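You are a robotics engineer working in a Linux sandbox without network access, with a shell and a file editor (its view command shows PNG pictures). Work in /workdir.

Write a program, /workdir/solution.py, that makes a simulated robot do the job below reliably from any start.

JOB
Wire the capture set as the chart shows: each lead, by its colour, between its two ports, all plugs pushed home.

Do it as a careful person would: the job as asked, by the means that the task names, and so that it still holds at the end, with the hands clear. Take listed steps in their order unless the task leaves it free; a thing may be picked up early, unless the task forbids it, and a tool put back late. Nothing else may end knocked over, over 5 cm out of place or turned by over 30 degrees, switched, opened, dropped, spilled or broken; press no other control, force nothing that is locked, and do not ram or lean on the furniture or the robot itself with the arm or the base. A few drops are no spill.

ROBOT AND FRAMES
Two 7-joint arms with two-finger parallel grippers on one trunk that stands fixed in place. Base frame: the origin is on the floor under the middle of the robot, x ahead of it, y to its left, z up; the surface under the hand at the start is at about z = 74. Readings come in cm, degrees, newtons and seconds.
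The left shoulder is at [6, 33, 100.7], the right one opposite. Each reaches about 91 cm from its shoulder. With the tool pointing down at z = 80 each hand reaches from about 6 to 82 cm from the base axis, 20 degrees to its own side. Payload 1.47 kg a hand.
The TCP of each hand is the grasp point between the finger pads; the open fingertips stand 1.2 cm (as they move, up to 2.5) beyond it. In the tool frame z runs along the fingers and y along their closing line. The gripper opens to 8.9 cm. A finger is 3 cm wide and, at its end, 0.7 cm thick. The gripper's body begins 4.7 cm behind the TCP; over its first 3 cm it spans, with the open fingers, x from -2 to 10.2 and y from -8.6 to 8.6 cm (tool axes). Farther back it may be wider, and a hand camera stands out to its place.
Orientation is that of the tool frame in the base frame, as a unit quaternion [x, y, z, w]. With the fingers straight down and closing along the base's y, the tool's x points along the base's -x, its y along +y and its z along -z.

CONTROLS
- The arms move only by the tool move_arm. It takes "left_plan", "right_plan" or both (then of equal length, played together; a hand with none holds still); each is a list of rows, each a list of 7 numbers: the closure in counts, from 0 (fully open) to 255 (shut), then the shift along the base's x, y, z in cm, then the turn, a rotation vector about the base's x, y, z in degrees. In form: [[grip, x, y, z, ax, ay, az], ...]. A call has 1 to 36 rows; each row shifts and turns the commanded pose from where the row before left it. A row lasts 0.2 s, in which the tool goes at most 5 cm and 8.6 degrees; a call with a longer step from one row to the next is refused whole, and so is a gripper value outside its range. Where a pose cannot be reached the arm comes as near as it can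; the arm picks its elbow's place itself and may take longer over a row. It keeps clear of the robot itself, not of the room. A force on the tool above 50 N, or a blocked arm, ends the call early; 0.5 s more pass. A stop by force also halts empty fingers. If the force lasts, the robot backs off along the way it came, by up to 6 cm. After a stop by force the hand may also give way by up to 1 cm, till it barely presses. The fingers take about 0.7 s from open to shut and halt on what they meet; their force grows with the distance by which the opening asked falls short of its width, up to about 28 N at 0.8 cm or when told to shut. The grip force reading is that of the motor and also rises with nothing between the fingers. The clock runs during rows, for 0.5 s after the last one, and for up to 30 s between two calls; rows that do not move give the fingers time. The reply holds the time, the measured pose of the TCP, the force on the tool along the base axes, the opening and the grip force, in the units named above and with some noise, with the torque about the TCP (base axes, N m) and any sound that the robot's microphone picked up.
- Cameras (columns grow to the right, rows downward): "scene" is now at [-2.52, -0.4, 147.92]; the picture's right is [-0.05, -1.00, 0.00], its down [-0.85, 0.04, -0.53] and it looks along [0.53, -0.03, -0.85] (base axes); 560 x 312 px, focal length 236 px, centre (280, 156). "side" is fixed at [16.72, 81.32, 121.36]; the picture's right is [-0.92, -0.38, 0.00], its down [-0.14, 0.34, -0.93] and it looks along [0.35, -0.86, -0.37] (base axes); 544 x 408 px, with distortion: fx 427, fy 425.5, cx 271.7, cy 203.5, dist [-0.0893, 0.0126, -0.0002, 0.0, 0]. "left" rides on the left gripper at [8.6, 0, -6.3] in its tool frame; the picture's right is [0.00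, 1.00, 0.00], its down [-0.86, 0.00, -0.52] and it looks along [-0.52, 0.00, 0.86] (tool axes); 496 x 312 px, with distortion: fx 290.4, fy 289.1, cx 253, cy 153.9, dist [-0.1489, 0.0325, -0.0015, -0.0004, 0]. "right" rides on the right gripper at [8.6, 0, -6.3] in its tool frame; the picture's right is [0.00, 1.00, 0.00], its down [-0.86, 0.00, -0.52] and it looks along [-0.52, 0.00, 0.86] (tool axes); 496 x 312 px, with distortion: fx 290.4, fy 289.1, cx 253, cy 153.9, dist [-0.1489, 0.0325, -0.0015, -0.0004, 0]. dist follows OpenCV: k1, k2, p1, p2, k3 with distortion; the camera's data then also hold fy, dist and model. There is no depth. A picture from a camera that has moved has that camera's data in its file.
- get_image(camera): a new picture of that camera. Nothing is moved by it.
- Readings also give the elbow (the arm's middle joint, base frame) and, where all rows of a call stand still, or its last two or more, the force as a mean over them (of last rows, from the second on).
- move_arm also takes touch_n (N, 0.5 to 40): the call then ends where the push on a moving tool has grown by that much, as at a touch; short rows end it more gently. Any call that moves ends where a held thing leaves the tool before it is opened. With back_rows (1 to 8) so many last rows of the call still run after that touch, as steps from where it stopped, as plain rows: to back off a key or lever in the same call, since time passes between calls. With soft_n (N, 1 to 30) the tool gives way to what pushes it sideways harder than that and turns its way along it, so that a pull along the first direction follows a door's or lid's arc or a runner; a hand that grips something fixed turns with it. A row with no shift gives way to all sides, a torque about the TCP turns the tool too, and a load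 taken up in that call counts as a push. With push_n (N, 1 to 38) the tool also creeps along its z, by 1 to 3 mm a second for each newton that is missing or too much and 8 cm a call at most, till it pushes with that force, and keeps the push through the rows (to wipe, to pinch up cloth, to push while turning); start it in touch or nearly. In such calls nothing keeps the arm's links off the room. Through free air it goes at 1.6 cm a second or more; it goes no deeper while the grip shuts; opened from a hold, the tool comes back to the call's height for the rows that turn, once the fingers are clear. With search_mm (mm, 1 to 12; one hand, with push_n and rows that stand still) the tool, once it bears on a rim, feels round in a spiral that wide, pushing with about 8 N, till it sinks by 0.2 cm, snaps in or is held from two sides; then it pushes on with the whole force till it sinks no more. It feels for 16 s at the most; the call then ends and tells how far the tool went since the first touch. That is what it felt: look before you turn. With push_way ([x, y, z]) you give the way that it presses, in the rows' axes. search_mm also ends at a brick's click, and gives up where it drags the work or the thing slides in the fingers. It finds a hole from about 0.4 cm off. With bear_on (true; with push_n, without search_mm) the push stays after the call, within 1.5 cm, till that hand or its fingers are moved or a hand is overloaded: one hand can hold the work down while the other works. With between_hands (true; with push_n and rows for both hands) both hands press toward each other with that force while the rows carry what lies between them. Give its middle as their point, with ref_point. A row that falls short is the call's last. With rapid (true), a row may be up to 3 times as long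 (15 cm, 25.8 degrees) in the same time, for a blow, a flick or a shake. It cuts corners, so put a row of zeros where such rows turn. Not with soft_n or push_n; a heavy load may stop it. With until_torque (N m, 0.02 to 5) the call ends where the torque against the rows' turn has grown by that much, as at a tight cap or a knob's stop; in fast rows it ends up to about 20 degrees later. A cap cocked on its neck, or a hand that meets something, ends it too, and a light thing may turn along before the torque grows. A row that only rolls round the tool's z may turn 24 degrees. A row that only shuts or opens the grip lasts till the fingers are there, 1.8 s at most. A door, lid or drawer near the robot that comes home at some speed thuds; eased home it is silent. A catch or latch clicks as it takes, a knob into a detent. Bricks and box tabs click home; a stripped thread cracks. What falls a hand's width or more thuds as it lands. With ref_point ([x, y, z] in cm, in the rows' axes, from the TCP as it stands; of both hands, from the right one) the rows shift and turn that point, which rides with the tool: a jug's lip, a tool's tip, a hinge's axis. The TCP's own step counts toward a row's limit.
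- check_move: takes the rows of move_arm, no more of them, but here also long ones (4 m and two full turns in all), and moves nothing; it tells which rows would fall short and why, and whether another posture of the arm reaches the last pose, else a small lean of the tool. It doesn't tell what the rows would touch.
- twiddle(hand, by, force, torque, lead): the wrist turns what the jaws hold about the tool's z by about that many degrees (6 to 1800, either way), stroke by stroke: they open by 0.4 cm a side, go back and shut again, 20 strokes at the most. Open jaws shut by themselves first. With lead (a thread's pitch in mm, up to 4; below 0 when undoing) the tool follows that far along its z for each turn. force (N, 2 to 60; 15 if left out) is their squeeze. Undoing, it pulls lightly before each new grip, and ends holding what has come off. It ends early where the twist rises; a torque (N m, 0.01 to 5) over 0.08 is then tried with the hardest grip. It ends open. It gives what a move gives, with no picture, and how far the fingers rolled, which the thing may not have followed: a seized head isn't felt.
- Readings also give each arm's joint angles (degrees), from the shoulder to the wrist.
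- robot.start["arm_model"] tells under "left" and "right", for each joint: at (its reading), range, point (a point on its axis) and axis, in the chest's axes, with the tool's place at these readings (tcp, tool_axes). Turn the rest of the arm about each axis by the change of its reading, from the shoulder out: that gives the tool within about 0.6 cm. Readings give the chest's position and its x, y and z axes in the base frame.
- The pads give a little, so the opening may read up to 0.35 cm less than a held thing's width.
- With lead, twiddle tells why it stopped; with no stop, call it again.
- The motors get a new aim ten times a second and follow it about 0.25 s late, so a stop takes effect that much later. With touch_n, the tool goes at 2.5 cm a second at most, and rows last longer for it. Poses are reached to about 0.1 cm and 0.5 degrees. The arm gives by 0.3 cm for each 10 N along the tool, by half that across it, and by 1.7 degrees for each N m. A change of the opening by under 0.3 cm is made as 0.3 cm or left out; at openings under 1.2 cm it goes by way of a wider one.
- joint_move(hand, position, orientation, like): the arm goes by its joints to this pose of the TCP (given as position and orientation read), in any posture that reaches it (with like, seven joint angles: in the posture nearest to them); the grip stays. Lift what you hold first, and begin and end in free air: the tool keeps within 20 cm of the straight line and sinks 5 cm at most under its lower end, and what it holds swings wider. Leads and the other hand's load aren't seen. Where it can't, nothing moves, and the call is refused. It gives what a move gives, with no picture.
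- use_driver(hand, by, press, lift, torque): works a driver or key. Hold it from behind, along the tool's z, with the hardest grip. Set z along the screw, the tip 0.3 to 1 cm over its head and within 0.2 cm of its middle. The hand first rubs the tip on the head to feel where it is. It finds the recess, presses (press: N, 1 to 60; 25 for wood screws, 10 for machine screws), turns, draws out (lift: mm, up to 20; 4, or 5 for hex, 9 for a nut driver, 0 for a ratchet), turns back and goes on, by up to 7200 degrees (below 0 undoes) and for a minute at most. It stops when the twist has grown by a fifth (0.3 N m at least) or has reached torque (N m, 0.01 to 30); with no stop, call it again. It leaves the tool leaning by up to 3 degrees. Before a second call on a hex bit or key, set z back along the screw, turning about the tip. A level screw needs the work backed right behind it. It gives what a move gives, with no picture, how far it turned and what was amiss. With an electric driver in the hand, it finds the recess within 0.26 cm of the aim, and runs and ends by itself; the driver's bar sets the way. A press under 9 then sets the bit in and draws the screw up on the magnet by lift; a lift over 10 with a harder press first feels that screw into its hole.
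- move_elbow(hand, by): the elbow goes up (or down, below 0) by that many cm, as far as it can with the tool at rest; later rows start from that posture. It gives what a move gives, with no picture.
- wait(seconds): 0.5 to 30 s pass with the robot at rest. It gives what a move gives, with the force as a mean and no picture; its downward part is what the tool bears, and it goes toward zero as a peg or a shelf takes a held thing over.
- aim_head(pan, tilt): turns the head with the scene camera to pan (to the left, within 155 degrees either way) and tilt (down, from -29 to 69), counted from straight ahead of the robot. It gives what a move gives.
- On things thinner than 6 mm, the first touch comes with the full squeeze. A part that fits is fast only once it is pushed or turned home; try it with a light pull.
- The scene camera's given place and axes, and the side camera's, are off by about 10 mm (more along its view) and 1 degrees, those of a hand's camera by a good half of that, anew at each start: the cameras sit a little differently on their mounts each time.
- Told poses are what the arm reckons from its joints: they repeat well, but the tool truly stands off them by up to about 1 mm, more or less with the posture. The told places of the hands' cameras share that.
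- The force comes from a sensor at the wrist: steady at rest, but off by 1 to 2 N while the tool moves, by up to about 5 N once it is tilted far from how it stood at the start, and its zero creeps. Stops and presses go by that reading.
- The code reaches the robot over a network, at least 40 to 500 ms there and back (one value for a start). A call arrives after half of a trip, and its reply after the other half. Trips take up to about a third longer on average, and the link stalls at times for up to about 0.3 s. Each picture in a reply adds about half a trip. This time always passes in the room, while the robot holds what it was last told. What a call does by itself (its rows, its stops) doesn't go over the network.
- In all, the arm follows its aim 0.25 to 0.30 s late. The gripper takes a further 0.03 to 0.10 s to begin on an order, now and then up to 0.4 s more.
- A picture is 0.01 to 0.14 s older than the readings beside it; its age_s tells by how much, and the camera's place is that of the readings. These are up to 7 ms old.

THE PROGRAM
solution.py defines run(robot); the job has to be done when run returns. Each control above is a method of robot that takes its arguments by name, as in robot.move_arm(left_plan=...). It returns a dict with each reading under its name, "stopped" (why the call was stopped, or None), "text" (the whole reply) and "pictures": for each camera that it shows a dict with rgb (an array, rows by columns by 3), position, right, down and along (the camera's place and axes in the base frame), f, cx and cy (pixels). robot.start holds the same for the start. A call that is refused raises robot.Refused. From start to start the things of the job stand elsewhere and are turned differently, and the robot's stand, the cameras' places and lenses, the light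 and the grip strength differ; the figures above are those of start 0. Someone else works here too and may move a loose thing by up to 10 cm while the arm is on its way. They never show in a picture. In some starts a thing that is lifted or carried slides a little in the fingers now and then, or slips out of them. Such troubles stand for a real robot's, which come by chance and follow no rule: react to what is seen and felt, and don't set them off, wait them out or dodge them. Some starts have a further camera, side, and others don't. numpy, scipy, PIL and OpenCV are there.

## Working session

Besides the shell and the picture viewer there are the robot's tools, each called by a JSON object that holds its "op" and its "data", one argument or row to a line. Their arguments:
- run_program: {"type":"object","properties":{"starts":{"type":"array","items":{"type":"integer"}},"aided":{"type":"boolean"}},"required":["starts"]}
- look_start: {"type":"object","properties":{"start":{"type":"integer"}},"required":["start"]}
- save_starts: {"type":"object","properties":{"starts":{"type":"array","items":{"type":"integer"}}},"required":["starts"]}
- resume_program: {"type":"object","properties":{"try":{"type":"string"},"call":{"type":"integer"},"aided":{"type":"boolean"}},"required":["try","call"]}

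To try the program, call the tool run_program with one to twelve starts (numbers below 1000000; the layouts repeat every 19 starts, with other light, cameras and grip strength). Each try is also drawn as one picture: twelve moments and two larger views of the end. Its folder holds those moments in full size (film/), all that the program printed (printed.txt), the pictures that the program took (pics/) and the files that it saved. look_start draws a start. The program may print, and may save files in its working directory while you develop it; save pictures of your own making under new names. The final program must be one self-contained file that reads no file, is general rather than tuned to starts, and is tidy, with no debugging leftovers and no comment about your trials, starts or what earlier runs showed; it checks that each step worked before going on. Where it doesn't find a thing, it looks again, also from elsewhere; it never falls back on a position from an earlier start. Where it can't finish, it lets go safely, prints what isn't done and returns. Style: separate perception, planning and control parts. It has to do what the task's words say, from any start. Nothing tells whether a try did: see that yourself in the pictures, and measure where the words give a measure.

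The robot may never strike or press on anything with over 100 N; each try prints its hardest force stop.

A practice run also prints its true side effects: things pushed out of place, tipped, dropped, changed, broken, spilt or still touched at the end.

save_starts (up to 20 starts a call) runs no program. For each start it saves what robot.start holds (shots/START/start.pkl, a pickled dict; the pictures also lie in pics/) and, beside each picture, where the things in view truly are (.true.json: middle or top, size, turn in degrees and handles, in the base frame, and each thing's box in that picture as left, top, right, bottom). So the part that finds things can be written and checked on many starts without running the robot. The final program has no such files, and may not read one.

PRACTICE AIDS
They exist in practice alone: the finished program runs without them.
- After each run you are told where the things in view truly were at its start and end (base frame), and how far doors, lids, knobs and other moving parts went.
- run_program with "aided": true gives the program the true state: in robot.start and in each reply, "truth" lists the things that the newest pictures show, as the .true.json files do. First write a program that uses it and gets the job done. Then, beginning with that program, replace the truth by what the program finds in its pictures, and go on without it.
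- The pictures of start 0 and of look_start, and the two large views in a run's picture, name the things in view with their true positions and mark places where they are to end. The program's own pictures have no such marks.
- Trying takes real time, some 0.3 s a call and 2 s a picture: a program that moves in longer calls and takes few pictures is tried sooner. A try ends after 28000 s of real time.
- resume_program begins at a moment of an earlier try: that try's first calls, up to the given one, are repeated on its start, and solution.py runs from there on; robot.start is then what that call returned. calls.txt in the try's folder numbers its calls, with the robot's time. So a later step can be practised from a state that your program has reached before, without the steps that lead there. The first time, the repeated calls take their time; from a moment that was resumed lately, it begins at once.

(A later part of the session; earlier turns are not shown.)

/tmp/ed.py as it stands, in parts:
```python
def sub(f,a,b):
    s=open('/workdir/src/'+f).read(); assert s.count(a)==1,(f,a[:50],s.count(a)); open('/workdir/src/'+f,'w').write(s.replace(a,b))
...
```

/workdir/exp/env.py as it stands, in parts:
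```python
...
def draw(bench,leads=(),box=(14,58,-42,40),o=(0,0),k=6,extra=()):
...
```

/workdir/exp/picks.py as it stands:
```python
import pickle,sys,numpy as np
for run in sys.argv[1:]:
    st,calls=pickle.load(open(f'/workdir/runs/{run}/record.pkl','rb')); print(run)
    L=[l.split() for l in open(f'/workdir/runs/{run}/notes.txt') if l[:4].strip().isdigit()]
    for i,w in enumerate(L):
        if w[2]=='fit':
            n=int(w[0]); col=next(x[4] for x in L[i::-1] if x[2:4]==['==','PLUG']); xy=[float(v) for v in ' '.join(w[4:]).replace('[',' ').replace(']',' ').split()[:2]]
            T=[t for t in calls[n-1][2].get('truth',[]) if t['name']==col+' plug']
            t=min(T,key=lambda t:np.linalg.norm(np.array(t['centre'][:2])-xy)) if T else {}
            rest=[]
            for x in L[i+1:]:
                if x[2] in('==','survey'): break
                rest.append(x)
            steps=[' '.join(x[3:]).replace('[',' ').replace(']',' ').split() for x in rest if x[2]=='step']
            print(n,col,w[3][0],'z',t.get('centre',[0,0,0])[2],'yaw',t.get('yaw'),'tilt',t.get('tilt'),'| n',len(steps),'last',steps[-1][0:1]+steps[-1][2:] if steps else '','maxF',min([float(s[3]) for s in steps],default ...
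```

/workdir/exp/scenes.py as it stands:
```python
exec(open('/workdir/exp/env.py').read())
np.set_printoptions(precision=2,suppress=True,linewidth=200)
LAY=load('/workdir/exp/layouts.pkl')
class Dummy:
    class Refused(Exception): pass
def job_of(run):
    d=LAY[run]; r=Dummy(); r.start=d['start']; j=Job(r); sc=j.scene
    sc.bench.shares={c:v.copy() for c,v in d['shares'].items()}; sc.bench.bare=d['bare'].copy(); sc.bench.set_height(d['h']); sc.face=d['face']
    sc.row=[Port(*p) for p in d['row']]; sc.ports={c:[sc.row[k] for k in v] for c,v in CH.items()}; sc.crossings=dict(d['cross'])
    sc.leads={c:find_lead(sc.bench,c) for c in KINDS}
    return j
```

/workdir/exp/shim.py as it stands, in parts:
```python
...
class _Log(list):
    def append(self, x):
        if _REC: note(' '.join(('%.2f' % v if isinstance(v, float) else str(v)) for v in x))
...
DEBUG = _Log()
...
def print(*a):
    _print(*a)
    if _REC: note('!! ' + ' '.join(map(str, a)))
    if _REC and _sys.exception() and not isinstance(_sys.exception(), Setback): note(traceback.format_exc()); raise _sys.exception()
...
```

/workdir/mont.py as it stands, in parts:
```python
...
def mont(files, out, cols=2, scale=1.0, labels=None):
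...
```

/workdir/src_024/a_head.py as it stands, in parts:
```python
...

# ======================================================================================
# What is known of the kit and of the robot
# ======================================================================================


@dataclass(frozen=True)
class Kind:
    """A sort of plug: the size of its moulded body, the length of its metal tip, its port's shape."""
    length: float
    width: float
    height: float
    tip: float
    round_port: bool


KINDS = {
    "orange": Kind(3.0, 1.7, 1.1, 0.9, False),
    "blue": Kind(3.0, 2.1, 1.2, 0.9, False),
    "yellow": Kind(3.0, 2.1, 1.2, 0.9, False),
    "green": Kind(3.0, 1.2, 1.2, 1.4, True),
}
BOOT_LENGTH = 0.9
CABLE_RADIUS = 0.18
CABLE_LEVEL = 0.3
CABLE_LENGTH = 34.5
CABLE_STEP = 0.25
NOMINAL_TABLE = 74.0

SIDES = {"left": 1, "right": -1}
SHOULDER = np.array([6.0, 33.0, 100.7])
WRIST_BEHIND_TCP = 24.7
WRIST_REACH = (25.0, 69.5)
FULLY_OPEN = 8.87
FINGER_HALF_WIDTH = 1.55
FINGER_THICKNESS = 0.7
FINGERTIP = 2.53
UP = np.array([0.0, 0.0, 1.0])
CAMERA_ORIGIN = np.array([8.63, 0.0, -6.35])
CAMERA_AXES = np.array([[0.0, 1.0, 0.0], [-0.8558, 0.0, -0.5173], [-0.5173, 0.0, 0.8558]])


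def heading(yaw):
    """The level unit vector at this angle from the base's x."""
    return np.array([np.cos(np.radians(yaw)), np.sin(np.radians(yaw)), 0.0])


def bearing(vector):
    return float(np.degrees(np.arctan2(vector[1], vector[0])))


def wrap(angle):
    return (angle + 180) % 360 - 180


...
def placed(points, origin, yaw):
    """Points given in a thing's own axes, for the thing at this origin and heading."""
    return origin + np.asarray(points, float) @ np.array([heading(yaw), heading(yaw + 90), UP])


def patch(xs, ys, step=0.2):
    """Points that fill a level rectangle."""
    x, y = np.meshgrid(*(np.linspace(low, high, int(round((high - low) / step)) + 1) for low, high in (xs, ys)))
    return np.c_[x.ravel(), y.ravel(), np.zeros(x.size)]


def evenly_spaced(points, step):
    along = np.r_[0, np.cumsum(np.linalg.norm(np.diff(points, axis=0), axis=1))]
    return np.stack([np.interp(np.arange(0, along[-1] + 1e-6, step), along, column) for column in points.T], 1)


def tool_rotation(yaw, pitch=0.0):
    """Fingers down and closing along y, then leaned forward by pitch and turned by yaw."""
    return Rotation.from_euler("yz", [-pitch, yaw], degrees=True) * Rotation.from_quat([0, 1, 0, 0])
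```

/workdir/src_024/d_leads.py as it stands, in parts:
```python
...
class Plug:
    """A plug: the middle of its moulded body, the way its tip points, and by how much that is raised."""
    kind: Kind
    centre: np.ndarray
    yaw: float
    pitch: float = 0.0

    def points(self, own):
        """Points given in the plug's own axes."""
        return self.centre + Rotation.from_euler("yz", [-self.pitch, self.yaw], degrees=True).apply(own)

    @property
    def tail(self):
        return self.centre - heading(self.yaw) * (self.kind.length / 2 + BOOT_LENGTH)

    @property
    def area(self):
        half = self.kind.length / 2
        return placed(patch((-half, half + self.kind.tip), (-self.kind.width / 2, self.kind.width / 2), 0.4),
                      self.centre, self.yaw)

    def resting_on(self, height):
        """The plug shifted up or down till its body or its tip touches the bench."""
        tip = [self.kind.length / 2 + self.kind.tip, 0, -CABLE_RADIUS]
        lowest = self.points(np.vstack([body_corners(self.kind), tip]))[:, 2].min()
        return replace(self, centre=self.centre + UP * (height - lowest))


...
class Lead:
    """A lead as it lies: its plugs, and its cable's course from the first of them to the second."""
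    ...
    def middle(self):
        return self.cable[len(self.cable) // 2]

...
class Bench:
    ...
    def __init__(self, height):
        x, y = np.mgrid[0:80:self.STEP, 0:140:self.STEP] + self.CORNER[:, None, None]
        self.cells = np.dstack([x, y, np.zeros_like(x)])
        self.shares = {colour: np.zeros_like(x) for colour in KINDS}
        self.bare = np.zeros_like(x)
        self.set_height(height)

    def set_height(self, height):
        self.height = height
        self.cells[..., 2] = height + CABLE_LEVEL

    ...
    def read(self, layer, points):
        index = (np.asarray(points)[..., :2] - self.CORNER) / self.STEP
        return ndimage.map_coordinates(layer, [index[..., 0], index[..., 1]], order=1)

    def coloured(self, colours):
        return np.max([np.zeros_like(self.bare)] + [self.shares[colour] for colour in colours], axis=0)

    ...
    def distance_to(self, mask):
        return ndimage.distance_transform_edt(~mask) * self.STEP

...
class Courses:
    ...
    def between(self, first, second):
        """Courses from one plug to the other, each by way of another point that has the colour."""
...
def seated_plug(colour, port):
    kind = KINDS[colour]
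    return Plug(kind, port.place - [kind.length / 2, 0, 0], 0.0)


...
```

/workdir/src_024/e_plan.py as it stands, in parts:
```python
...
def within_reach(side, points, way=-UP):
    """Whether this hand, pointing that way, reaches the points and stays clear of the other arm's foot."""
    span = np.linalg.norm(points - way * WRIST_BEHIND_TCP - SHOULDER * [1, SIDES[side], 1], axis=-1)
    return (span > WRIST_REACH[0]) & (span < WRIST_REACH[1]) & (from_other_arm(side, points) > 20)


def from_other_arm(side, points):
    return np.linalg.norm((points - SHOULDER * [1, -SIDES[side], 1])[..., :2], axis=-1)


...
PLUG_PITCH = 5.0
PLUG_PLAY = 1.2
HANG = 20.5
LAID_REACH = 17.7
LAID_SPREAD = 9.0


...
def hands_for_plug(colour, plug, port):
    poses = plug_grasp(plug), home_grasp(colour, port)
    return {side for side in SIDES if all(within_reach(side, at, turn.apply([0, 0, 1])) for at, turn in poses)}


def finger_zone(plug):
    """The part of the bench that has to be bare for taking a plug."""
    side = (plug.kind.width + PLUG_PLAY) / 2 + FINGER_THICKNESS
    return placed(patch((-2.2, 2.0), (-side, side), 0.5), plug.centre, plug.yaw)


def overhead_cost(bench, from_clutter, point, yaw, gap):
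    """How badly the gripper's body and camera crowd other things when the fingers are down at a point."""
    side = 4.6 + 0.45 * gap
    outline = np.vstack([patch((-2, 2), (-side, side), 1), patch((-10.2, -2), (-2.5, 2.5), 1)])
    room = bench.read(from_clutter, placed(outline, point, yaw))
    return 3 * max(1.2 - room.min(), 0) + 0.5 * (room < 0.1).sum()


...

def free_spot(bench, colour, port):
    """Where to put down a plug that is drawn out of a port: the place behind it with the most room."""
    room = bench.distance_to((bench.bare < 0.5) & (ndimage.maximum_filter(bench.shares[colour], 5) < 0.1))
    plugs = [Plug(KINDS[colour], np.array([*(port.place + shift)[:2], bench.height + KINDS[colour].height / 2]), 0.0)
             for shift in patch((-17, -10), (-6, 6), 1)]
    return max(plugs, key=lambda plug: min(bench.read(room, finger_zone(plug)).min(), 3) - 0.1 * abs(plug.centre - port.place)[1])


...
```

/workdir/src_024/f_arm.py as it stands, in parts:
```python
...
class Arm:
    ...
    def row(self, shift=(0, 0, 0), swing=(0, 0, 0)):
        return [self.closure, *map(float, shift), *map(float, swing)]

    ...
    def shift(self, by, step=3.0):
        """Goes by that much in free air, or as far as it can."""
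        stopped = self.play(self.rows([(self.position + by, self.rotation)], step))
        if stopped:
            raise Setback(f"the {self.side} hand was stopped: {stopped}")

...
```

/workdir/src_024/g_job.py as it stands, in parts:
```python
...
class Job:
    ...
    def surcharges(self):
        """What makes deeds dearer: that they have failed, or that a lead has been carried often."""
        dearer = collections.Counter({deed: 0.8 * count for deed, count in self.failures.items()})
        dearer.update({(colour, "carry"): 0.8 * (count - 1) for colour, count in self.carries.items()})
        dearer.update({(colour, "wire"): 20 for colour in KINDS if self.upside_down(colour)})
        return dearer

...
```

```bash
cd /workdir && cat > /tmp/e1.py <<'E'
exec(open('/tmp/ed.py').read())
sub('a_head.py','WRIST_REACH = (25.0, 69.5)\n','WRIST_REACH = (25.0, 69.5)\nNEAREST_X = 19.3\n')
sub('a_head.py','NOMINAL_TABLE = 74.0\n','NOMINAL_TABLE = 74.0\nBENCH_DEPTH = 32.5\n')
sub('e_plan.py','''    """Whether this hand, pointing that way, reaches the points and stays clear of the other arm's foot."""
    span = np.linalg.norm(points - way * WRIST_BEHIND_TCP - SHOULDER * [1, SIDES[side], 1], axis=-1)
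    return (span > WRIST_REACH[0]) & (span < WRIST_REACH[1]) & (from_other_arm(side, points) > 20)
''','''    """Whether this hand, pointing that way, reaches the points and stays clear of the robot itself."""
    span = np.linalg.norm(points - way * WRIST_BEHIND_TCP - SHOULDER * [1, SIDES[side], 1], axis=-1)
    clear = (from_other_arm(side, points) > 20) & (points[..., 0] > NEAREST_X)
    return (span > WRIST_REACH[0]) & (span < WRIST_REACH[1]) & clear
''')
sub('e_plan.py','''PLUG_PLAY = 1.2
HANG = 20.5
LAID_REACH = 17.7
LAID_SPREAD = 9.0
''','''PLUG_PLAY = 1.2
''')
between('e_plan.py','@dataclass\nclass Pinch:','def free_spot(','''def tightness(room):
    """The cost of coming down on a cable with only this much room beside the fingers."""
    return np.where(room < 0.15, np.inf, 8 * np.maximum(0.5 - room, 0))


@dataclass
class Pinch:
    """A place to take a cable, with the tool's yaw, the fingers' opening and the outline that they cover."""
    point: np.ndarray
    yaw: float
    gap: float
    jaws: np.ndarray
    off_middle: float
    cost: float

    def pose(self, height):
        """The tool's pose with the fingertips this far above the bench."""
        return self.point + UP * (height + FINGERTIP - CABLE_LEVEL), tool_rotation(self.yaw)


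def find_pinches(bench, lead, from_clutter, from_others, most_off_middle):
    """Places about the middle of a lead's cable where the fingers find room, the best first. A loop
    is shunned, as it would stay on the finger inside it."""
    count, span = len(lead.cable), int(FINGER_HALF_WIDTH / CABLE_STEP)
    own, area, looped, pinches = cKDTree(lead.cable[:, :2]), lead.area, lead.looped, []
    for k in range(2 * span, count - 2 * span, 2):
        off_middle = abs(k - count // 2) * CABLE_STEP
        chord = lead.cable[[k - span, k + span]]
        point, along = (chord.mean(0) + lead.cable[k]) / 2, bearing(chord[1] - chord[0])
        if off_middle > most_off_middle or looped[k] or point[0] < bench.front - 0.5:
            continue
        far = cKDTree(np.delete(area, np.s_[max(k - 5 * span, 0):min(k + 5 * span, count)], 0)[:, :2])
        for gap in (1.4, 1.8, 2.2):
            side = gap / 2 + FINGER_THICKNESS
            jaws = patch((-FINGER_HALF_WIDTH, FINGER_HALF_WIDTH), (-side, side))
            tips, jaws = (placed(part, point, along) for part in (jaws[np.abs(jaws[:, 1]) > gap / 2 - 0.05], jaws))
            room = min(bench.read(from_others, jaws).min(), far.query(jaws[:, :2])[0].min() - CABLE_RADIUS)
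            own_room = own.query(tips[:, :2])[0].min() - CABLE_RADIUS
            cost = 0.4 * min(off_middle, 4 + 0.2 * off_middle) + tightness(room) + tightness(own_room + 0.25) - 0.5 * own_room
            if np.isfinite(cost):
                pinches += [Pinch(point, yaw, gap, jaws, off_middle, cost + overhead_cost(bench, from_clutter, point, yaw, gap))
                            for yaw in (along, along + 180)]
    return sorted(pinches, key=lambda pinch: pinch.cost)


''')
between('e_plan.py','''# ======================================================================================
# Planning: the order of work''',None,'''# ======================================================================================
# Planning: moving a lead
# ======================================================================================

HANG = 20.5
LAID_REACH = 17.7
LAID_SPREAD = 9.0
LEAST_SLANT = 50


def plain_lead(colour, plugs):
    """A lead whose cable lies in a plain U behind two plugs."""
    first, second = (plug.tail for plug in plugs)
    depth = (CABLE_LENGTH - 0.5 * np.linalg.norm(first - second)) / 2
    angles = np.linspace(0, np.pi, 60)[:, None]
    cable = ((first + second) / 2 + np.cos(angles) * (first - second) / 2
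             - np.abs(np.sin(angles)) ** 0.8 * depth * heading(plugs[0].yaw))
    return Lead(colour, plugs, evenly_spaced(cable, CABLE_STEP))


@dataclass(eq=False)
class Site:
    """A place to carry a lead to: where the middle of its cable comes to lie, and the way its plugs point.
    A lead lands flat only if it hangs from near its middle and is laid down across the fingers."""
    point: np.ndarray
    yaw: float
    most_off_middle = 3.0

    def outcome(self, lead):
        centres = placed([(LAID_REACH - 0.4, side * LAID_SPREAD / 2, 0) for side in (1, -1)], self.point, self.yaw)
        return plain_lead(lead.colour, [Plug(KINDS[lead.colour], centre, self.yaw) for centre in centres])

    def reached(self, side, points):
        """For each point of a cable, whether this hand can take it here."""
        poses = self.point + np.array([UP * FINGERTIP, heading(self.yaw) * LAID_REACH + UP * (HANG + 8)])
        return within_reach(side, poses).all() & within_reach(side, points + UP * FINGERTIP)

    def swings(self, lead, pinch):
        """The angles by which the tool may swing on its way."""
        slant = wrap(lead.inward - pinch.yaw)
        short = wrap(self.yaw - pinch.yaw - np.copysign(np.clip(abs(slant), LEAST_SLANT, 180 - LEAST_SLANT), slant))
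        return short, short - np.copysign(360, short)

    def course(self, lead, pinch, swing):
        """The tool's poses for peeling a lead off the bench, taking it over, and laying it down plugs first."""
        start = pinch.pose(0)[0]
        to_plugs = (np.mean([plug.centre for plug in lead.plugs], axis=0) - pinch.point) * [1, 1, 0]
        top = HANG + pinch.off_middle + 5 + max(CABLE_LENGTH - 1 - len(lead.cable) * CABLE_STEP, 0)
        peel = [(start + to_plugs * share + UP * top * height, tool_rotation(pinch.yaw))
                for share, height in ((0.15, 0.37), (0.5, 0.76), (0.6, 1))]
        up_the_leg = 0.75 * max(pinch.off_middle - 1.5, 0)
        end = self.point + heading(self.yaw) * up_the_leg + UP * (FINGERTIP - CABLE_RADIUS)
        ahead = heading(self.yaw) * (LAID_REACH + 0.3 - up_the_leg)
        hang = end + ahead - heading(self.yaw) + UP * top
        over = [(peel[-1][0] + (hang - peel[-1][0]) * share, tool_rotation(pinch.yaw + swing * share))
                for share in (0.25, 0.5, 0.75, 1)]
        lay = [(end + ahead * (1 - np.cos(angle)) + UP * ((LAID_REACH + 1.3) * np.sin(angle) + 0.4), over[-1][1])
               for angle in np.radians([88, 75, 60, 45, 30, 15, 0])]
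        return peel, over, lay


@dataclass(eq=False)
class Tug:
    """A short drag over the bench, for a lead whose middle can't be got at: a turn about a pivot, and a shift."""
    pivot: np.ndarray
    turn: float
    shift: np.ndarray
    most_off_middle = 13.0

    def moved(self, points, share=1.0):
        return placed(points - self.pivot, self.pivot + share * self.shift, share * self.turn)

    def outcome(self, lead):
        plugs = [replace(plug, centre=self.moved(plug.centre), yaw=plug.yaw + self.turn) for plug in lead.plugs]
        return Lead(lead.colour, plugs, self.moved(lead.cable))

    def reached(self, side, points):
        return within_reach(side, np.array([points, self.moved(points)]) + UP * FINGERTIP).all(0)

    def swings(self, lead, pinch):
        return [self.turn]

    def course(self, lead, pinch, swing):
        poses = [(self.moved(pinch.pose(height)[0], share), tool_rotation(pinch.yaw + swing * share))
                 for share, height in ((0, 1), (0.5, 1), (1, 1), (1, 0.3))]
        return poses[:1], poses[1:3], poses[3:]


def find_sites(bench, ports, lead, from_clutter):
    """Places for laying a lead: lanes that head for the ports, and places crosswise beside them."""
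    face, left, right = ports[0].place[0], ports[0].place[1], ports[-1].place[1]
    level = bench.height + CABLE_RADIUS

    def usable(site):
        crowded = min(overhead_cost(bench, from_clutter, site.point, site.yaw + quarter, 2.2) for quarter in (90, -90))
        return (any(site.reached(side, site.point) for side in SIDES) and not crowded
                and bench.read(from_clutter, site.outcome(lead).area).min() > 2)

    sites = [Site(np.array([face - 28, y, level]), 0.0) for y in np.arange(right - 2, left + 1, 2.0)]
    for side, end in ((1, left), (-1, right)):
        for beyond, yaw in ((0, 90), (3, 90), (7, 90), (24, -90), (28, -90), (33, -90)):
            choices = [Site(np.array([face - back, end + side * beyond, level]), side * yaw) for back in (23.5, 22, 20.5)]
            sites += list(filter(usable, choices))[:1]
    return list(filter(usable, sites))


def find_tugs(bench, lead, from_clutter):
    """Tugs that bring a lead no nearer to the things around it than is safe."""
    pivot = np.mean([plug.centre for plug in lead.plugs], axis=0)
    tugs = [Tug(pivot, turn, np.array([ahead, 0.0, 0.0]))
            for turn, ahead in itertools.product((0, 16, -16, 30, -30), (0, 4, -4)) if turn or ahead]
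    least = min(bench.read(from_clutter, lead.area).min(), 1.5)
    return [tug for tug in tugs if bench.read(from_clutter, tug.outcome(lead).area).min() >= least]


# ======================================================================================
# Planning: the order of work
# ======================================================================================


def distance(first, second):
    return cKDTree(first[:, :2]).query(second[:, :2])[0].min()


def first_move(lead, ports):
    """The cost of wiring a lead in the best order, the plug to begin with, and its port. That plug should
    neither drag the other one along nor end close before it, and the lead should not end twisted."""
    moves = []
    for (plug, other), (port, other_port) in itertools.product(*map(itertools.permutations, (lead.plugs, ports))):
        stretch = np.linalg.norm(seated_plug(lead.colour, port).tail - other.tail)
        side = np.sign(plug.centre[1] - other.centre[1])
        beside, twisted = side * (port.place[1] - other.centre[1]), side * (port.place[1] - other_port.place[1]) < 0
        reached = hands_for_plug(lead.colour, plug, port) and hands_for_plug(lead.colour, other, other_port)
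        cost = (0.01 * stretch + 0.2 * max(stretch - 22, 0) + 0.6 * np.clip(8 - beside, 0, 8) + 2.5 * twisted
                + 20 * (not reached))
        moves.append((cost, plug, port))
    return min(moves, key=lambda move: move[0])


HERE, WIRED = "here", "wired"


class Order:
    """Finds the cheapest run of moves and wirings that gets the loose leads into their ports.

    A lie is a lead's colour with where it is: HERE as it lies now, after a Tug, at a Site, or WIRED.
    covers holds the colours of an upper and a lower lead, surcharges are keyed by a colour and a deed,
    and barred holds the lies that a lead can't be brought to from where it is now.
    """

    def __init__(self, bench, leads, ports, row, clutter, covers, surcharges):
        self.bench, self.leads, self.ports, self.covers, self.surcharges = bench, leads, ports, covers, surcharges
        self.from_clutter = bench.distance_to(clutter)
        self.from_fixed = bench.distance_to(clutter | (bench.coloured(set(KINDS) - set(leads)) > 0.3))
        self.sites = find_sites(bench, row, next(iter(leads.values())), self.from_clutter)
        self.barred = set()
        for name in ("shape", "area", "plug_room", "in_the_way", "crowding", "is_at", "wiring", "tugs", "pinches",
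                     "pinch_costs", "pinch_room", "hands"):
            setattr(self, name, functools.cache(getattr(self, name)))

    def shape(self, lie):
        colour, at = lie
        if at == WIRED:
            return plain_lead(colour, [seated_plug(colour, port) for port in self.ports[colour]])
        return self.leads[colour] if at == HERE else at.outcome(self.leads[colour])

    def area(self, lie):
        return self.shape(lie).area

    def tugs(self, colour):
        return find_tugs(self.bench, self.leads[colour], self.from_clutter)

    @staticmethod
    def scatter(lie):
        """By how much a lead may come to lie otherwise than its shape."""
        return 0.0 if lie[1] in (HERE, WIRED) else 1.2

    def is_covered(self, lie, other):
        return (other[0], lie[0]) in self.covers and not any(isinstance(at, Site) or at == WIRED for _, at in (lie, other))

    def plug_room(self, lie, other=None):
        """The cost of taking a lead's plugs next to another lead, or next to what is fixed."""
        zone = np.vstack([finger_zone(plug) for plug in self.shape(lie).plugs])
        room = distance(self.area(other), zone) if other else self.bench.read(self.from_fixed, zone).min()
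        return 6 * max(0.8 - room, 0) + (0 if lie[1] == HERE else 0.5 * max(2.3 - room, 0))

    def in_the_way(self, lie, other):
        """The cost of another loose lead lying where this one passes on its way to its ports."""
        swept = ConvexHull(np.vstack([self.area(lie), self.area((lie[0], WIRED))])[:, :2]).equations
        beside = (self.area(other)[:, :2] @ swept[:, :2].T + swept[:, 2]).max(1).min()
        return 1.5 * np.clip(0.3 + self.scatter(other) - beside, 0, 4) + 8 * self.is_covered(lie, other)

    def wiring(self, lie):
        """The cost of wiring a lead, apart from the other loose leads."""
        lead = self.shape(lie)
        askew = max(abs(wrap(plug.yaw)) for plug in lead.plugs)
        cramped = min(distance(finger_zone(plug), np.vstack([lead.cable[16:-16], other.area]))
                      for plug, other in itertools.permutations(lead.plugs))
        overhead = sum(overhead_cost(self.bench, self.from_clutter, plug.centre - 2 * heading(plug.yaw), plug.yaw,
                                     plug.kind.width + PLUG_PLAY) for plug in lead.plugs)
        return (first_move(lead, self.ports[lead.colour])[0] + overhead + 0.03 * max(askew - 40, 0)
                + 6 * max(0.6 - cramped, 0) + self.plug_room(lie) + self.surcharges[lead.colour, "wire"] * (lie[1] == HERE))

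    def crowding(self, lie, other):
        """The cost of bringing a lead to lie next to another loose one, with the fingers at its middle."""
        lead = self.shape(lie)
        finger_room = distance(self.area(other), lead.middle[None]) - self.scatter(other)
        if isinstance(lie[1], Tug):
            return max(2 - distance(self.area(other), lead.cable[32:-32]), 0)
        room = distance(self.area(other), self.area(lie))
        return 0.5 * max(2 + self.scatter(other) - room, 0) + max(3.5 - finger_room, 0) if room > 0.6 else np.inf

    def is_at(self, colour, site):
        """Whether a lead already lies as it would at a site, with nothing to be said against that."""
        away = cKDTree(self.area((colour, site))[:, :2]).query(self.area((colour, HERE))[:, :2])[0]
        return away.max() < 3 and not self.surcharges[colour, "wire"]

    def hands(self, site):
        return {side for side in SIDES if site.reached(side, site.point)}

    def pinches(self, lie, most_off_middle):
        return find_pinches(self.bench, self.shape(lie), self.from_clutter, self.from_fixed, most_off_middle)

    def pinch_costs(self, lie, move):
        """For each pinch of a lead, the cost of making a move with it."""
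        pinches = self.pinches(lie, move.most_off_middle)
        points = np.reshape([pinch.point for pinch in pinches], (-1, 3))
        reached = np.any([move.reached(side, points) for side in SIDES], axis=0)
        return np.where(reached, [max(pinch.cost, 0) for pinch in pinches], np.inf)

    def pinch_room(self, lie, most_off_middle, other):
        """For each pinch of a lead, the cost of another lead lying near it."""
        near = cKDTree(self.area(other)[:, :2])
        room = np.array([near.query(pinch.jaws[:, :2])[0].min() for pinch in self.pinches(lie, most_off_middle)])
        return tightness(room - CABLE_RADIUS - 0.5 * self.scatter(lie))

    def lifting(self, lie, move, others):
        """The cost of taking a lead up for a move."""
        colour, at = lie
        if isinstance(at, Site):
            return 1.0 if at is not move and self.hands(at) & self.hands(move) else np.inf
        if at == HERE and ((colour, move) in self.barred or isinstance(move, Site) and self.is_at(colour, move)):
            return np.inf
        costs = self.pinch_costs(lie, move) + sum(self.pinch_room(lie, move.most_off_middle, other) for other in others)
        return (1 + costs.min(initial=np.inf) + 8 * sum(self.is_covered(lie, other) for other in others)
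                + 4 * self.leads[colour].is_looped + self.surcharges[colour, type(move)] * (at == HERE))

    def steps(self, state):
        """The steps that can follow a state: their costs, and the lies that they lead to."""
        for lie in state:
            colour, at = lie
            if at == WIRED:
                continue
            others = [other for other in state if other != lie]
            loose = [other for other in others if other[1] != WIRED]
            yield (self.wiring(lie) + sum(self.plug_room(lie, other) for other in others)
                   + sum(self.in_the_way(lie, other) for other in loose)), (colour, WIRED)
            costs = {site: self.lifting(lie, site, others) for site in self.sites}
            if at == HERE and min(costs.values(), default=np.inf) > 4:
                costs |= {tug: self.lifting(lie, tug, others) for tug in self.tugs(colour)}
            for move, cost in costs.items():
                if np.isfinite(cost):
                    yield cost + sum(self.crowding((colour, move), other) for other in loose), (colour, move)

    def first_step(self):
        """The lie that the cheapest run of steps begins with."""
        def least_left(state):
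            return sum(min(self.wiring(lie), 1.2) for lie in state if lie[1] != WIRED)

        queue, done, ties = [(0.0, 0, 0.0, tuple((colour, HERE) for colour in self.leads), ())], set(), itertools.count(1)
        while True:
            _, _, cost, state, run = heapq.heappop(queue)
            if all(at == WIRED for _, at in state):
                DEBUG.append((round(float(cost), 2), len(done), run))
                return run[0]
            if state in done:
                continue
            done.add(state)
            for price, lie in self.steps(state):
                after = tuple(lie if old[0] == lie[0] else old for old in state)
                if np.isfinite(price) and after not in done:
                    heapq.heappush(queue, (cost + price + least_left(after), next(ties), cost + price, after, (*run, lie)))


''')
sub('d_leads.py','''    @property
    def looped(self):''','''    @functools.cached_property
    def is_looped(self):
        return self.looped.any()

    @property
    def looped(self):''')
sub('d_leads.py','''        self.bare = np.zeros_like(x)
        self.set_height(height)
''','''        self.bare = np.zeros_like(x)
        self.front = 0.0
        self.set_height(height)
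''')
E
python3 /tmp/e1.py
cat > /tmp/t1.py <<'E'
exec(open('/workdir/exp/scenes.py').read())
def show(l):
    c,a=l
    return c[0].upper() if a==WIRED else (c[0]+'@%d,%d,%d'%(*a.point[:2].round(),a.yaw) if isinstance(a,Site) else c[0]+'~%d,%d'%(a.turn,a.shift[0]))
for run in LAY:
    j=job_of(run); sc=j.scene; sc.bench.front=sc.face-BENCH_DEPTH; t1=time.time()
    o=Order(sc.bench,sc.leads,sc.ports,sc.row,sc.clutter,set().union(*sc.crossings.values()),collections.Counter()); b=o.first_step()
    print('L%d'%(int(run.split('t')[-1])%19),DEBUG[-1][:2],'%.1fs'%(time.time()-t1),' '.join(map(show,DEBUG[-1][2])),flush=True)
E
python3 /tmp/t1.py
```

```text
L0 (19.03, 4822) 5.2s o@32,-22,-90 y@27,1,0 Y G o@27,17,0 O b@27,17,0 B
L2 (12.56, 272) 3.6s y@27,-53,90 b@22,9,0 B G o@22,3,0 O y@22,-7,0 Y
L4 (16.78, 9503) 12.3s b@22,-8,0 g@27,-17,-90 o@22,12,0 Y O b@22,12,0 B g@22,2,0 G
L5 (10.7, 3597) 8.8s g@27,-17,-90 o@22,20,0 y~16,4 y@22,4,0 O Y b@22,12,0 B g@22,2,0 G
L7 (11.57, 3032) 5.9s g@36,-17,-90 y@32,14,0 o@32,28,0 Y o@32,24,0 O b@32,22,0 g@32,2,0 G B
L10 (11.15, 1714) 12.7s g@22,-11,0 b~16,4 y@27,-58,90 O b@22,7,0 G B y@22,-7,0 Y
L11 (10.85, 956) 3.5s y@37,-36,-90 b@32,5,0 G B o@32,-1,0 O y@32,-11,0 Y
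L12 (11.95, 968) 7.1s b~30,0 b@27,-48,90 o@30,-22,-90 g@22,-1,0 G Y o@22,19,0 O b@22,17,0 B
L14 (17.8, 1095) 5.2s o~-30,0 o@30,-23,-90 b@26,-53,90 y@22,-6,0 Y G o@22,16,0 O b@22,12,0 B
L15 (6.03, 475) 2.9s y@32,-15,-90 o@27,19,0 O b@27,17,0 G B y@27,3,0 Y
L16 (8.36, 1525) 5.6s y@27,-3,0 g@32,-22,-90 o@27,15,0 O b@27,13,0 B Y g@27,-7,0 G
L18 (30.42, 7068) 23.1s O y~-30,0 y@37,-17,-90 b@32,24,0 g@32,-8,0 b@32,8,0 B G y@32,4,0 Y
L1 (7.45, 793) 3.8s g@32,-47,90 o@27,14,0 y@27,0,0 O b@27,18,0 B Y g@27,-2,0 G
L8 (10.12, 1146) 4.1s b@26,-52,90 o@30,-24,-90 y@22,-10,0 Y g@22,-12,0 o@22,10,0 O b@22,8,0 G B
```

```bash
cd /workdir && cat > /tmp/t2.py <<'E'
exec(open('/workdir/exp/scenes.py').read())
ims=[];labs=[]
for run in LAY:
    L=int(run.split('t')[-1])%19
    if L not in (0,2,4,10,12,14,18,7): continue
    j=job_of(run); sc=j.scene
    o=(sc.face-55, sc.row[0].place[1]-28.45)
    ex=[]
    for s in (1,-1):
        a=np.radians(np.arange(0,360,5)); ex.append((np.c_[6+20*np.cos(a),33*s+20*np.sin(a)],(200,0,200)))
    ex.append((np.array([[19.3,-70],[19.3,70]]),(200,0,200))); ex.append((np.array([[sc.face-32.5,-70],[sc.face-32.5,70]]),(120,120,120)))
    ims.append(draw(sc.bench,list(sc.leads.values()),box=(18,57,-28,36),o=o,k=7,extra=ex)); labs.append('L%d %s'%(L,' '.join(a[0]+'/'+b[0] for a,b in set().union(*sc.crossings.values()))))
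mont(ims,'/workdir/v/a.png',3,1.0,labs)
E
python3 /tmp/t2.py
```

```text
(no output)
```

View /workdir/v/a.png

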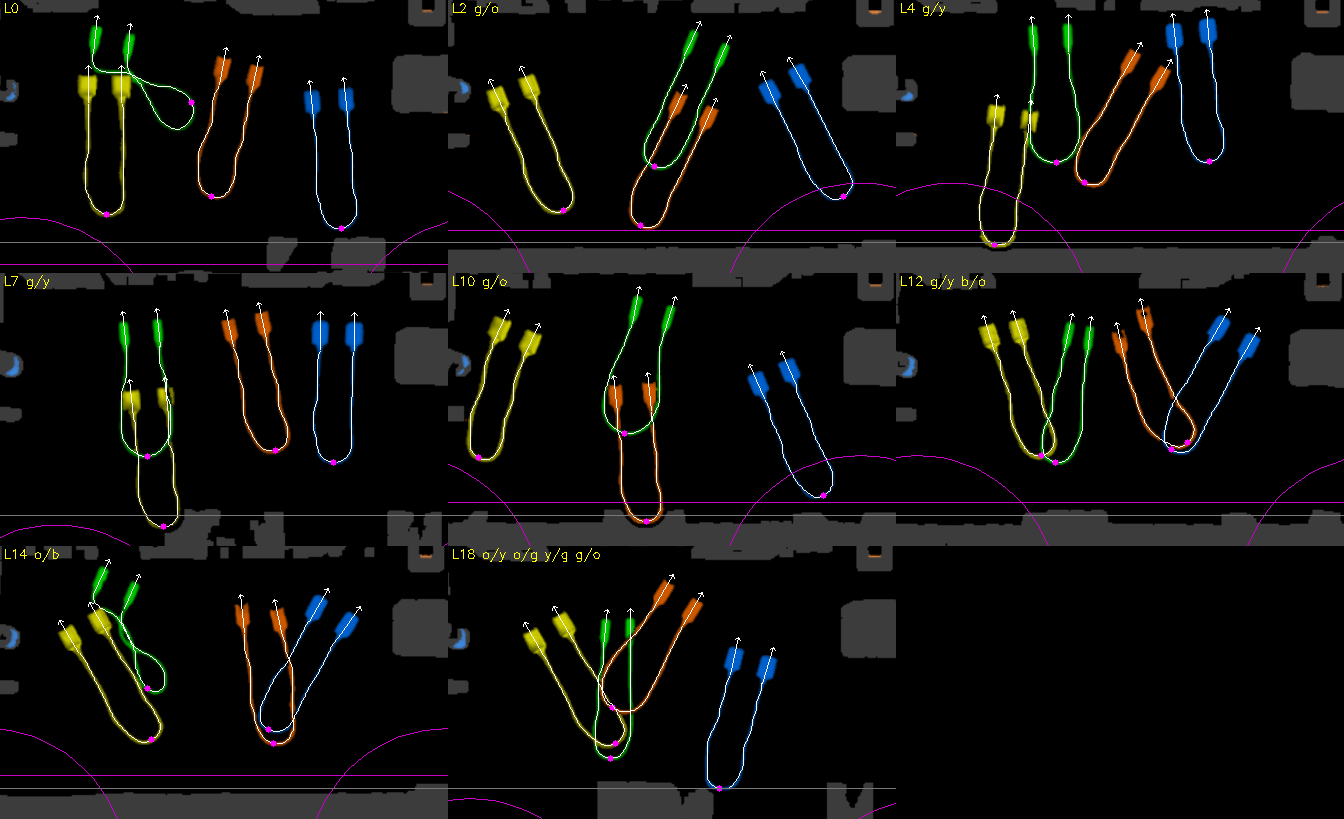

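```bash
cd /workdir && cat > /tmp/t3.py <<'E'
exec(open('/tmp/t1.py').read().split('for run in LAY')[0])
for run in sys.argv[1:]:
    j=job_of(run); sc=j.scene; sc.bench.front=sc.face-BENCH_DEPTH
    o=Order(sc.bench,sc.leads,sc.ports,sc.row,sc.clutter,set().union(*sc.crossings.values()),collections.Counter())
    st=tuple((c,HERE) for c in sc.leads)
    r=sorted([(p,show(l)) for p,l in o.steps(st) if np.isfinite(p)])
    for c in 'obyg': print(['%s %.1f'%(s,p) for p,s in r if s[0].lower()==c][:7])
E
python3 /tmp/t3.py 024_start37; python3 exp/picks.py 024_start31 024_start33 024_start37 | cut -c1-170 | head -50
```

```text
['o~30,0 10.7', 'o~30,-4 11.1', 'o~16,0 12.8', 'o~16,-4 14.2', 'o~-16,-4 14.5', 'o~-30,-4 14.5', 'o~0,-4 14.5']
['b@32,-10,0 1.0', 'b@32,-12,0 1.0', 'b@32,-8,0 1.0', 'b@37,-14,-90 1.0', 'b@37,-17,-90 1.0', 'b@37,-21,-90 1.0', 'b@37,-38,90 1.0']
['y~-30,-4 10.7', 'y~-30,0 10.7', 'y~-30,4 10.7', 'y~-16,-4 11.8', 'y~-16,0 12.6', 'y~0,-4 12.7', 'y~-16,4 12.9']
['g~30,-4 19.3', 'g~0,-4 21.0', 'g~30,4 21.0', 'g~-30,-4 21.0', 'g~-16,-4 21.0', 'g~30,0 21.0', 'g~16,-4 21.1']
024_start31
116 green r z 74.6 yaw -100.0 tilt 90 | n 7 last ['-0.07', '79.54', '-10.', '1.', '-1.', 'True'] maxF -14.0  
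147 green r z 74.6 yaw -40.0 tilt 90 | n 7 last ['0.02', '79.28', '-10.', '1.', '-1.', 'True'] maxF -12.0  
178 yellow r z 74.6 yaw -74.0 tilt 90 | n 6 last ['-0.04', '79.42', '-12.', '1.', '-1.', 'True'] maxF -15.0  
208 yellow r z 74.6 yaw -31.0 tilt 90 | n 6 last ['-0.07', '79.33', '-12.', '1.', '-1.', 'True'] maxF -14.0  
281 orange l z 74.5 yaw -109.0 tilt 90 | n 6 last ['0.02', '79.47', '-11.', '-1.', '-2.', 'True'] maxF -15.0  
311 orange l z 74.5 yaw -127.0 tilt 90 | n 5 last ['-0.09', '79.44', '-12.', '0.', '-2.', 'True'] maxF -12.0  
399 blue l z 74.6 yaw -98.0 tilt 90 | n 6 last ['0.15', '79.43', '-10.', '-0.', '-1.', 'True'] maxF -13.0  
429 blue l z 74.6 yaw -119.0 tilt 90 | n 6 last ['-0.03', '79.36', '-12.', '-1.', '-2.', 'True'] maxF -16.0  
024_start33
125 yellow r z 74.6 yaw -78.0 tilt 90 | n 5 last ['-0.05', '79.33', '-9.', '1.', '-0.', 'True'] maxF -12.0  
154 yellow r z 74.6 yaw -48.0 tilt 90 | n 6 last ['0.05', '79.4', '-12.', '-0.', '0.', 'True'] maxF -14.0  
225 green r z 74.6 yaw -114.0 tilt 90 | n 7 last ['0.05', '79.28', '-11.', '0.', '-1.', 'True'] maxF -13.0  
256 green r z 74.9 yaw -41.0 tilt 70 | n 8 last ['0.14', '79.43', '-15.', '0.', '1.', 'True'] maxF -15.0  
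319 orange r z 74.5 yaw -110.0 tilt 90 | n 6 last ['-0.06', '79.39', '-12.', '1.', '-1.', 'True'] maxF -14.0  
349 orange r z 74.5 yaw -121.0 tilt 90 | n 6 last ['-0.08', '79.41', '-12.', '-0.', '0.', 'True'] maxF -13.0  
418 blue r z 74.6 yaw -97.0 tilt 89 | n 7 last ['0.1', '79.42', '-12.', '1.', '-1.', 'True'] maxF -15.0  
449 blue r z 74.6 yaw -117.0 tilt 90 | n 6 last ['0.02', '79.37', '-11.', '1.', '-1.', 'True'] maxF -13.0  
024_start37
263 blue l z 74.6 yaw -92.0 tilt 90 | n 5 last ['0.01', '79.33', '-10.', '-0.', '-1.', 'True'] maxF -13.0  
296 blue l z 74.6 yaw -121.0 tilt 90 | n 5 last ['-0.02', '79.36', '-9.', '-1.', '-2.', 'True'] maxF -12.0  
329 orange l z 76.5 yaw -45.0 tilt 90 | n 0 last  maxF 0  the orange plug is not
366 green l z 74.6 yaw -90.0 tilt 90 | n 8 last ['0.09', '79.39', '-15.', '1.', '0.', 'True'] maxF -15.0  
414 green l z 74.6 yaw -60.0 tilt 90 | n 7 last ['0.03', '79.33', '-10.', '-1.', '-2.', 'True'] maxF -14.0  
452 orange l z 74.8 yaw -107.0 tilt 90 | n 0 last  maxF 0  the orange plug is not
465 orange l z 74.8 yaw -107.0 tilt 90 | n 0 last  maxF 0  the orange plug is not
478 orange l z 74.8 yaw -107.0 tilt 90 | n 0 last  maxF 0  the orange plug is not
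```

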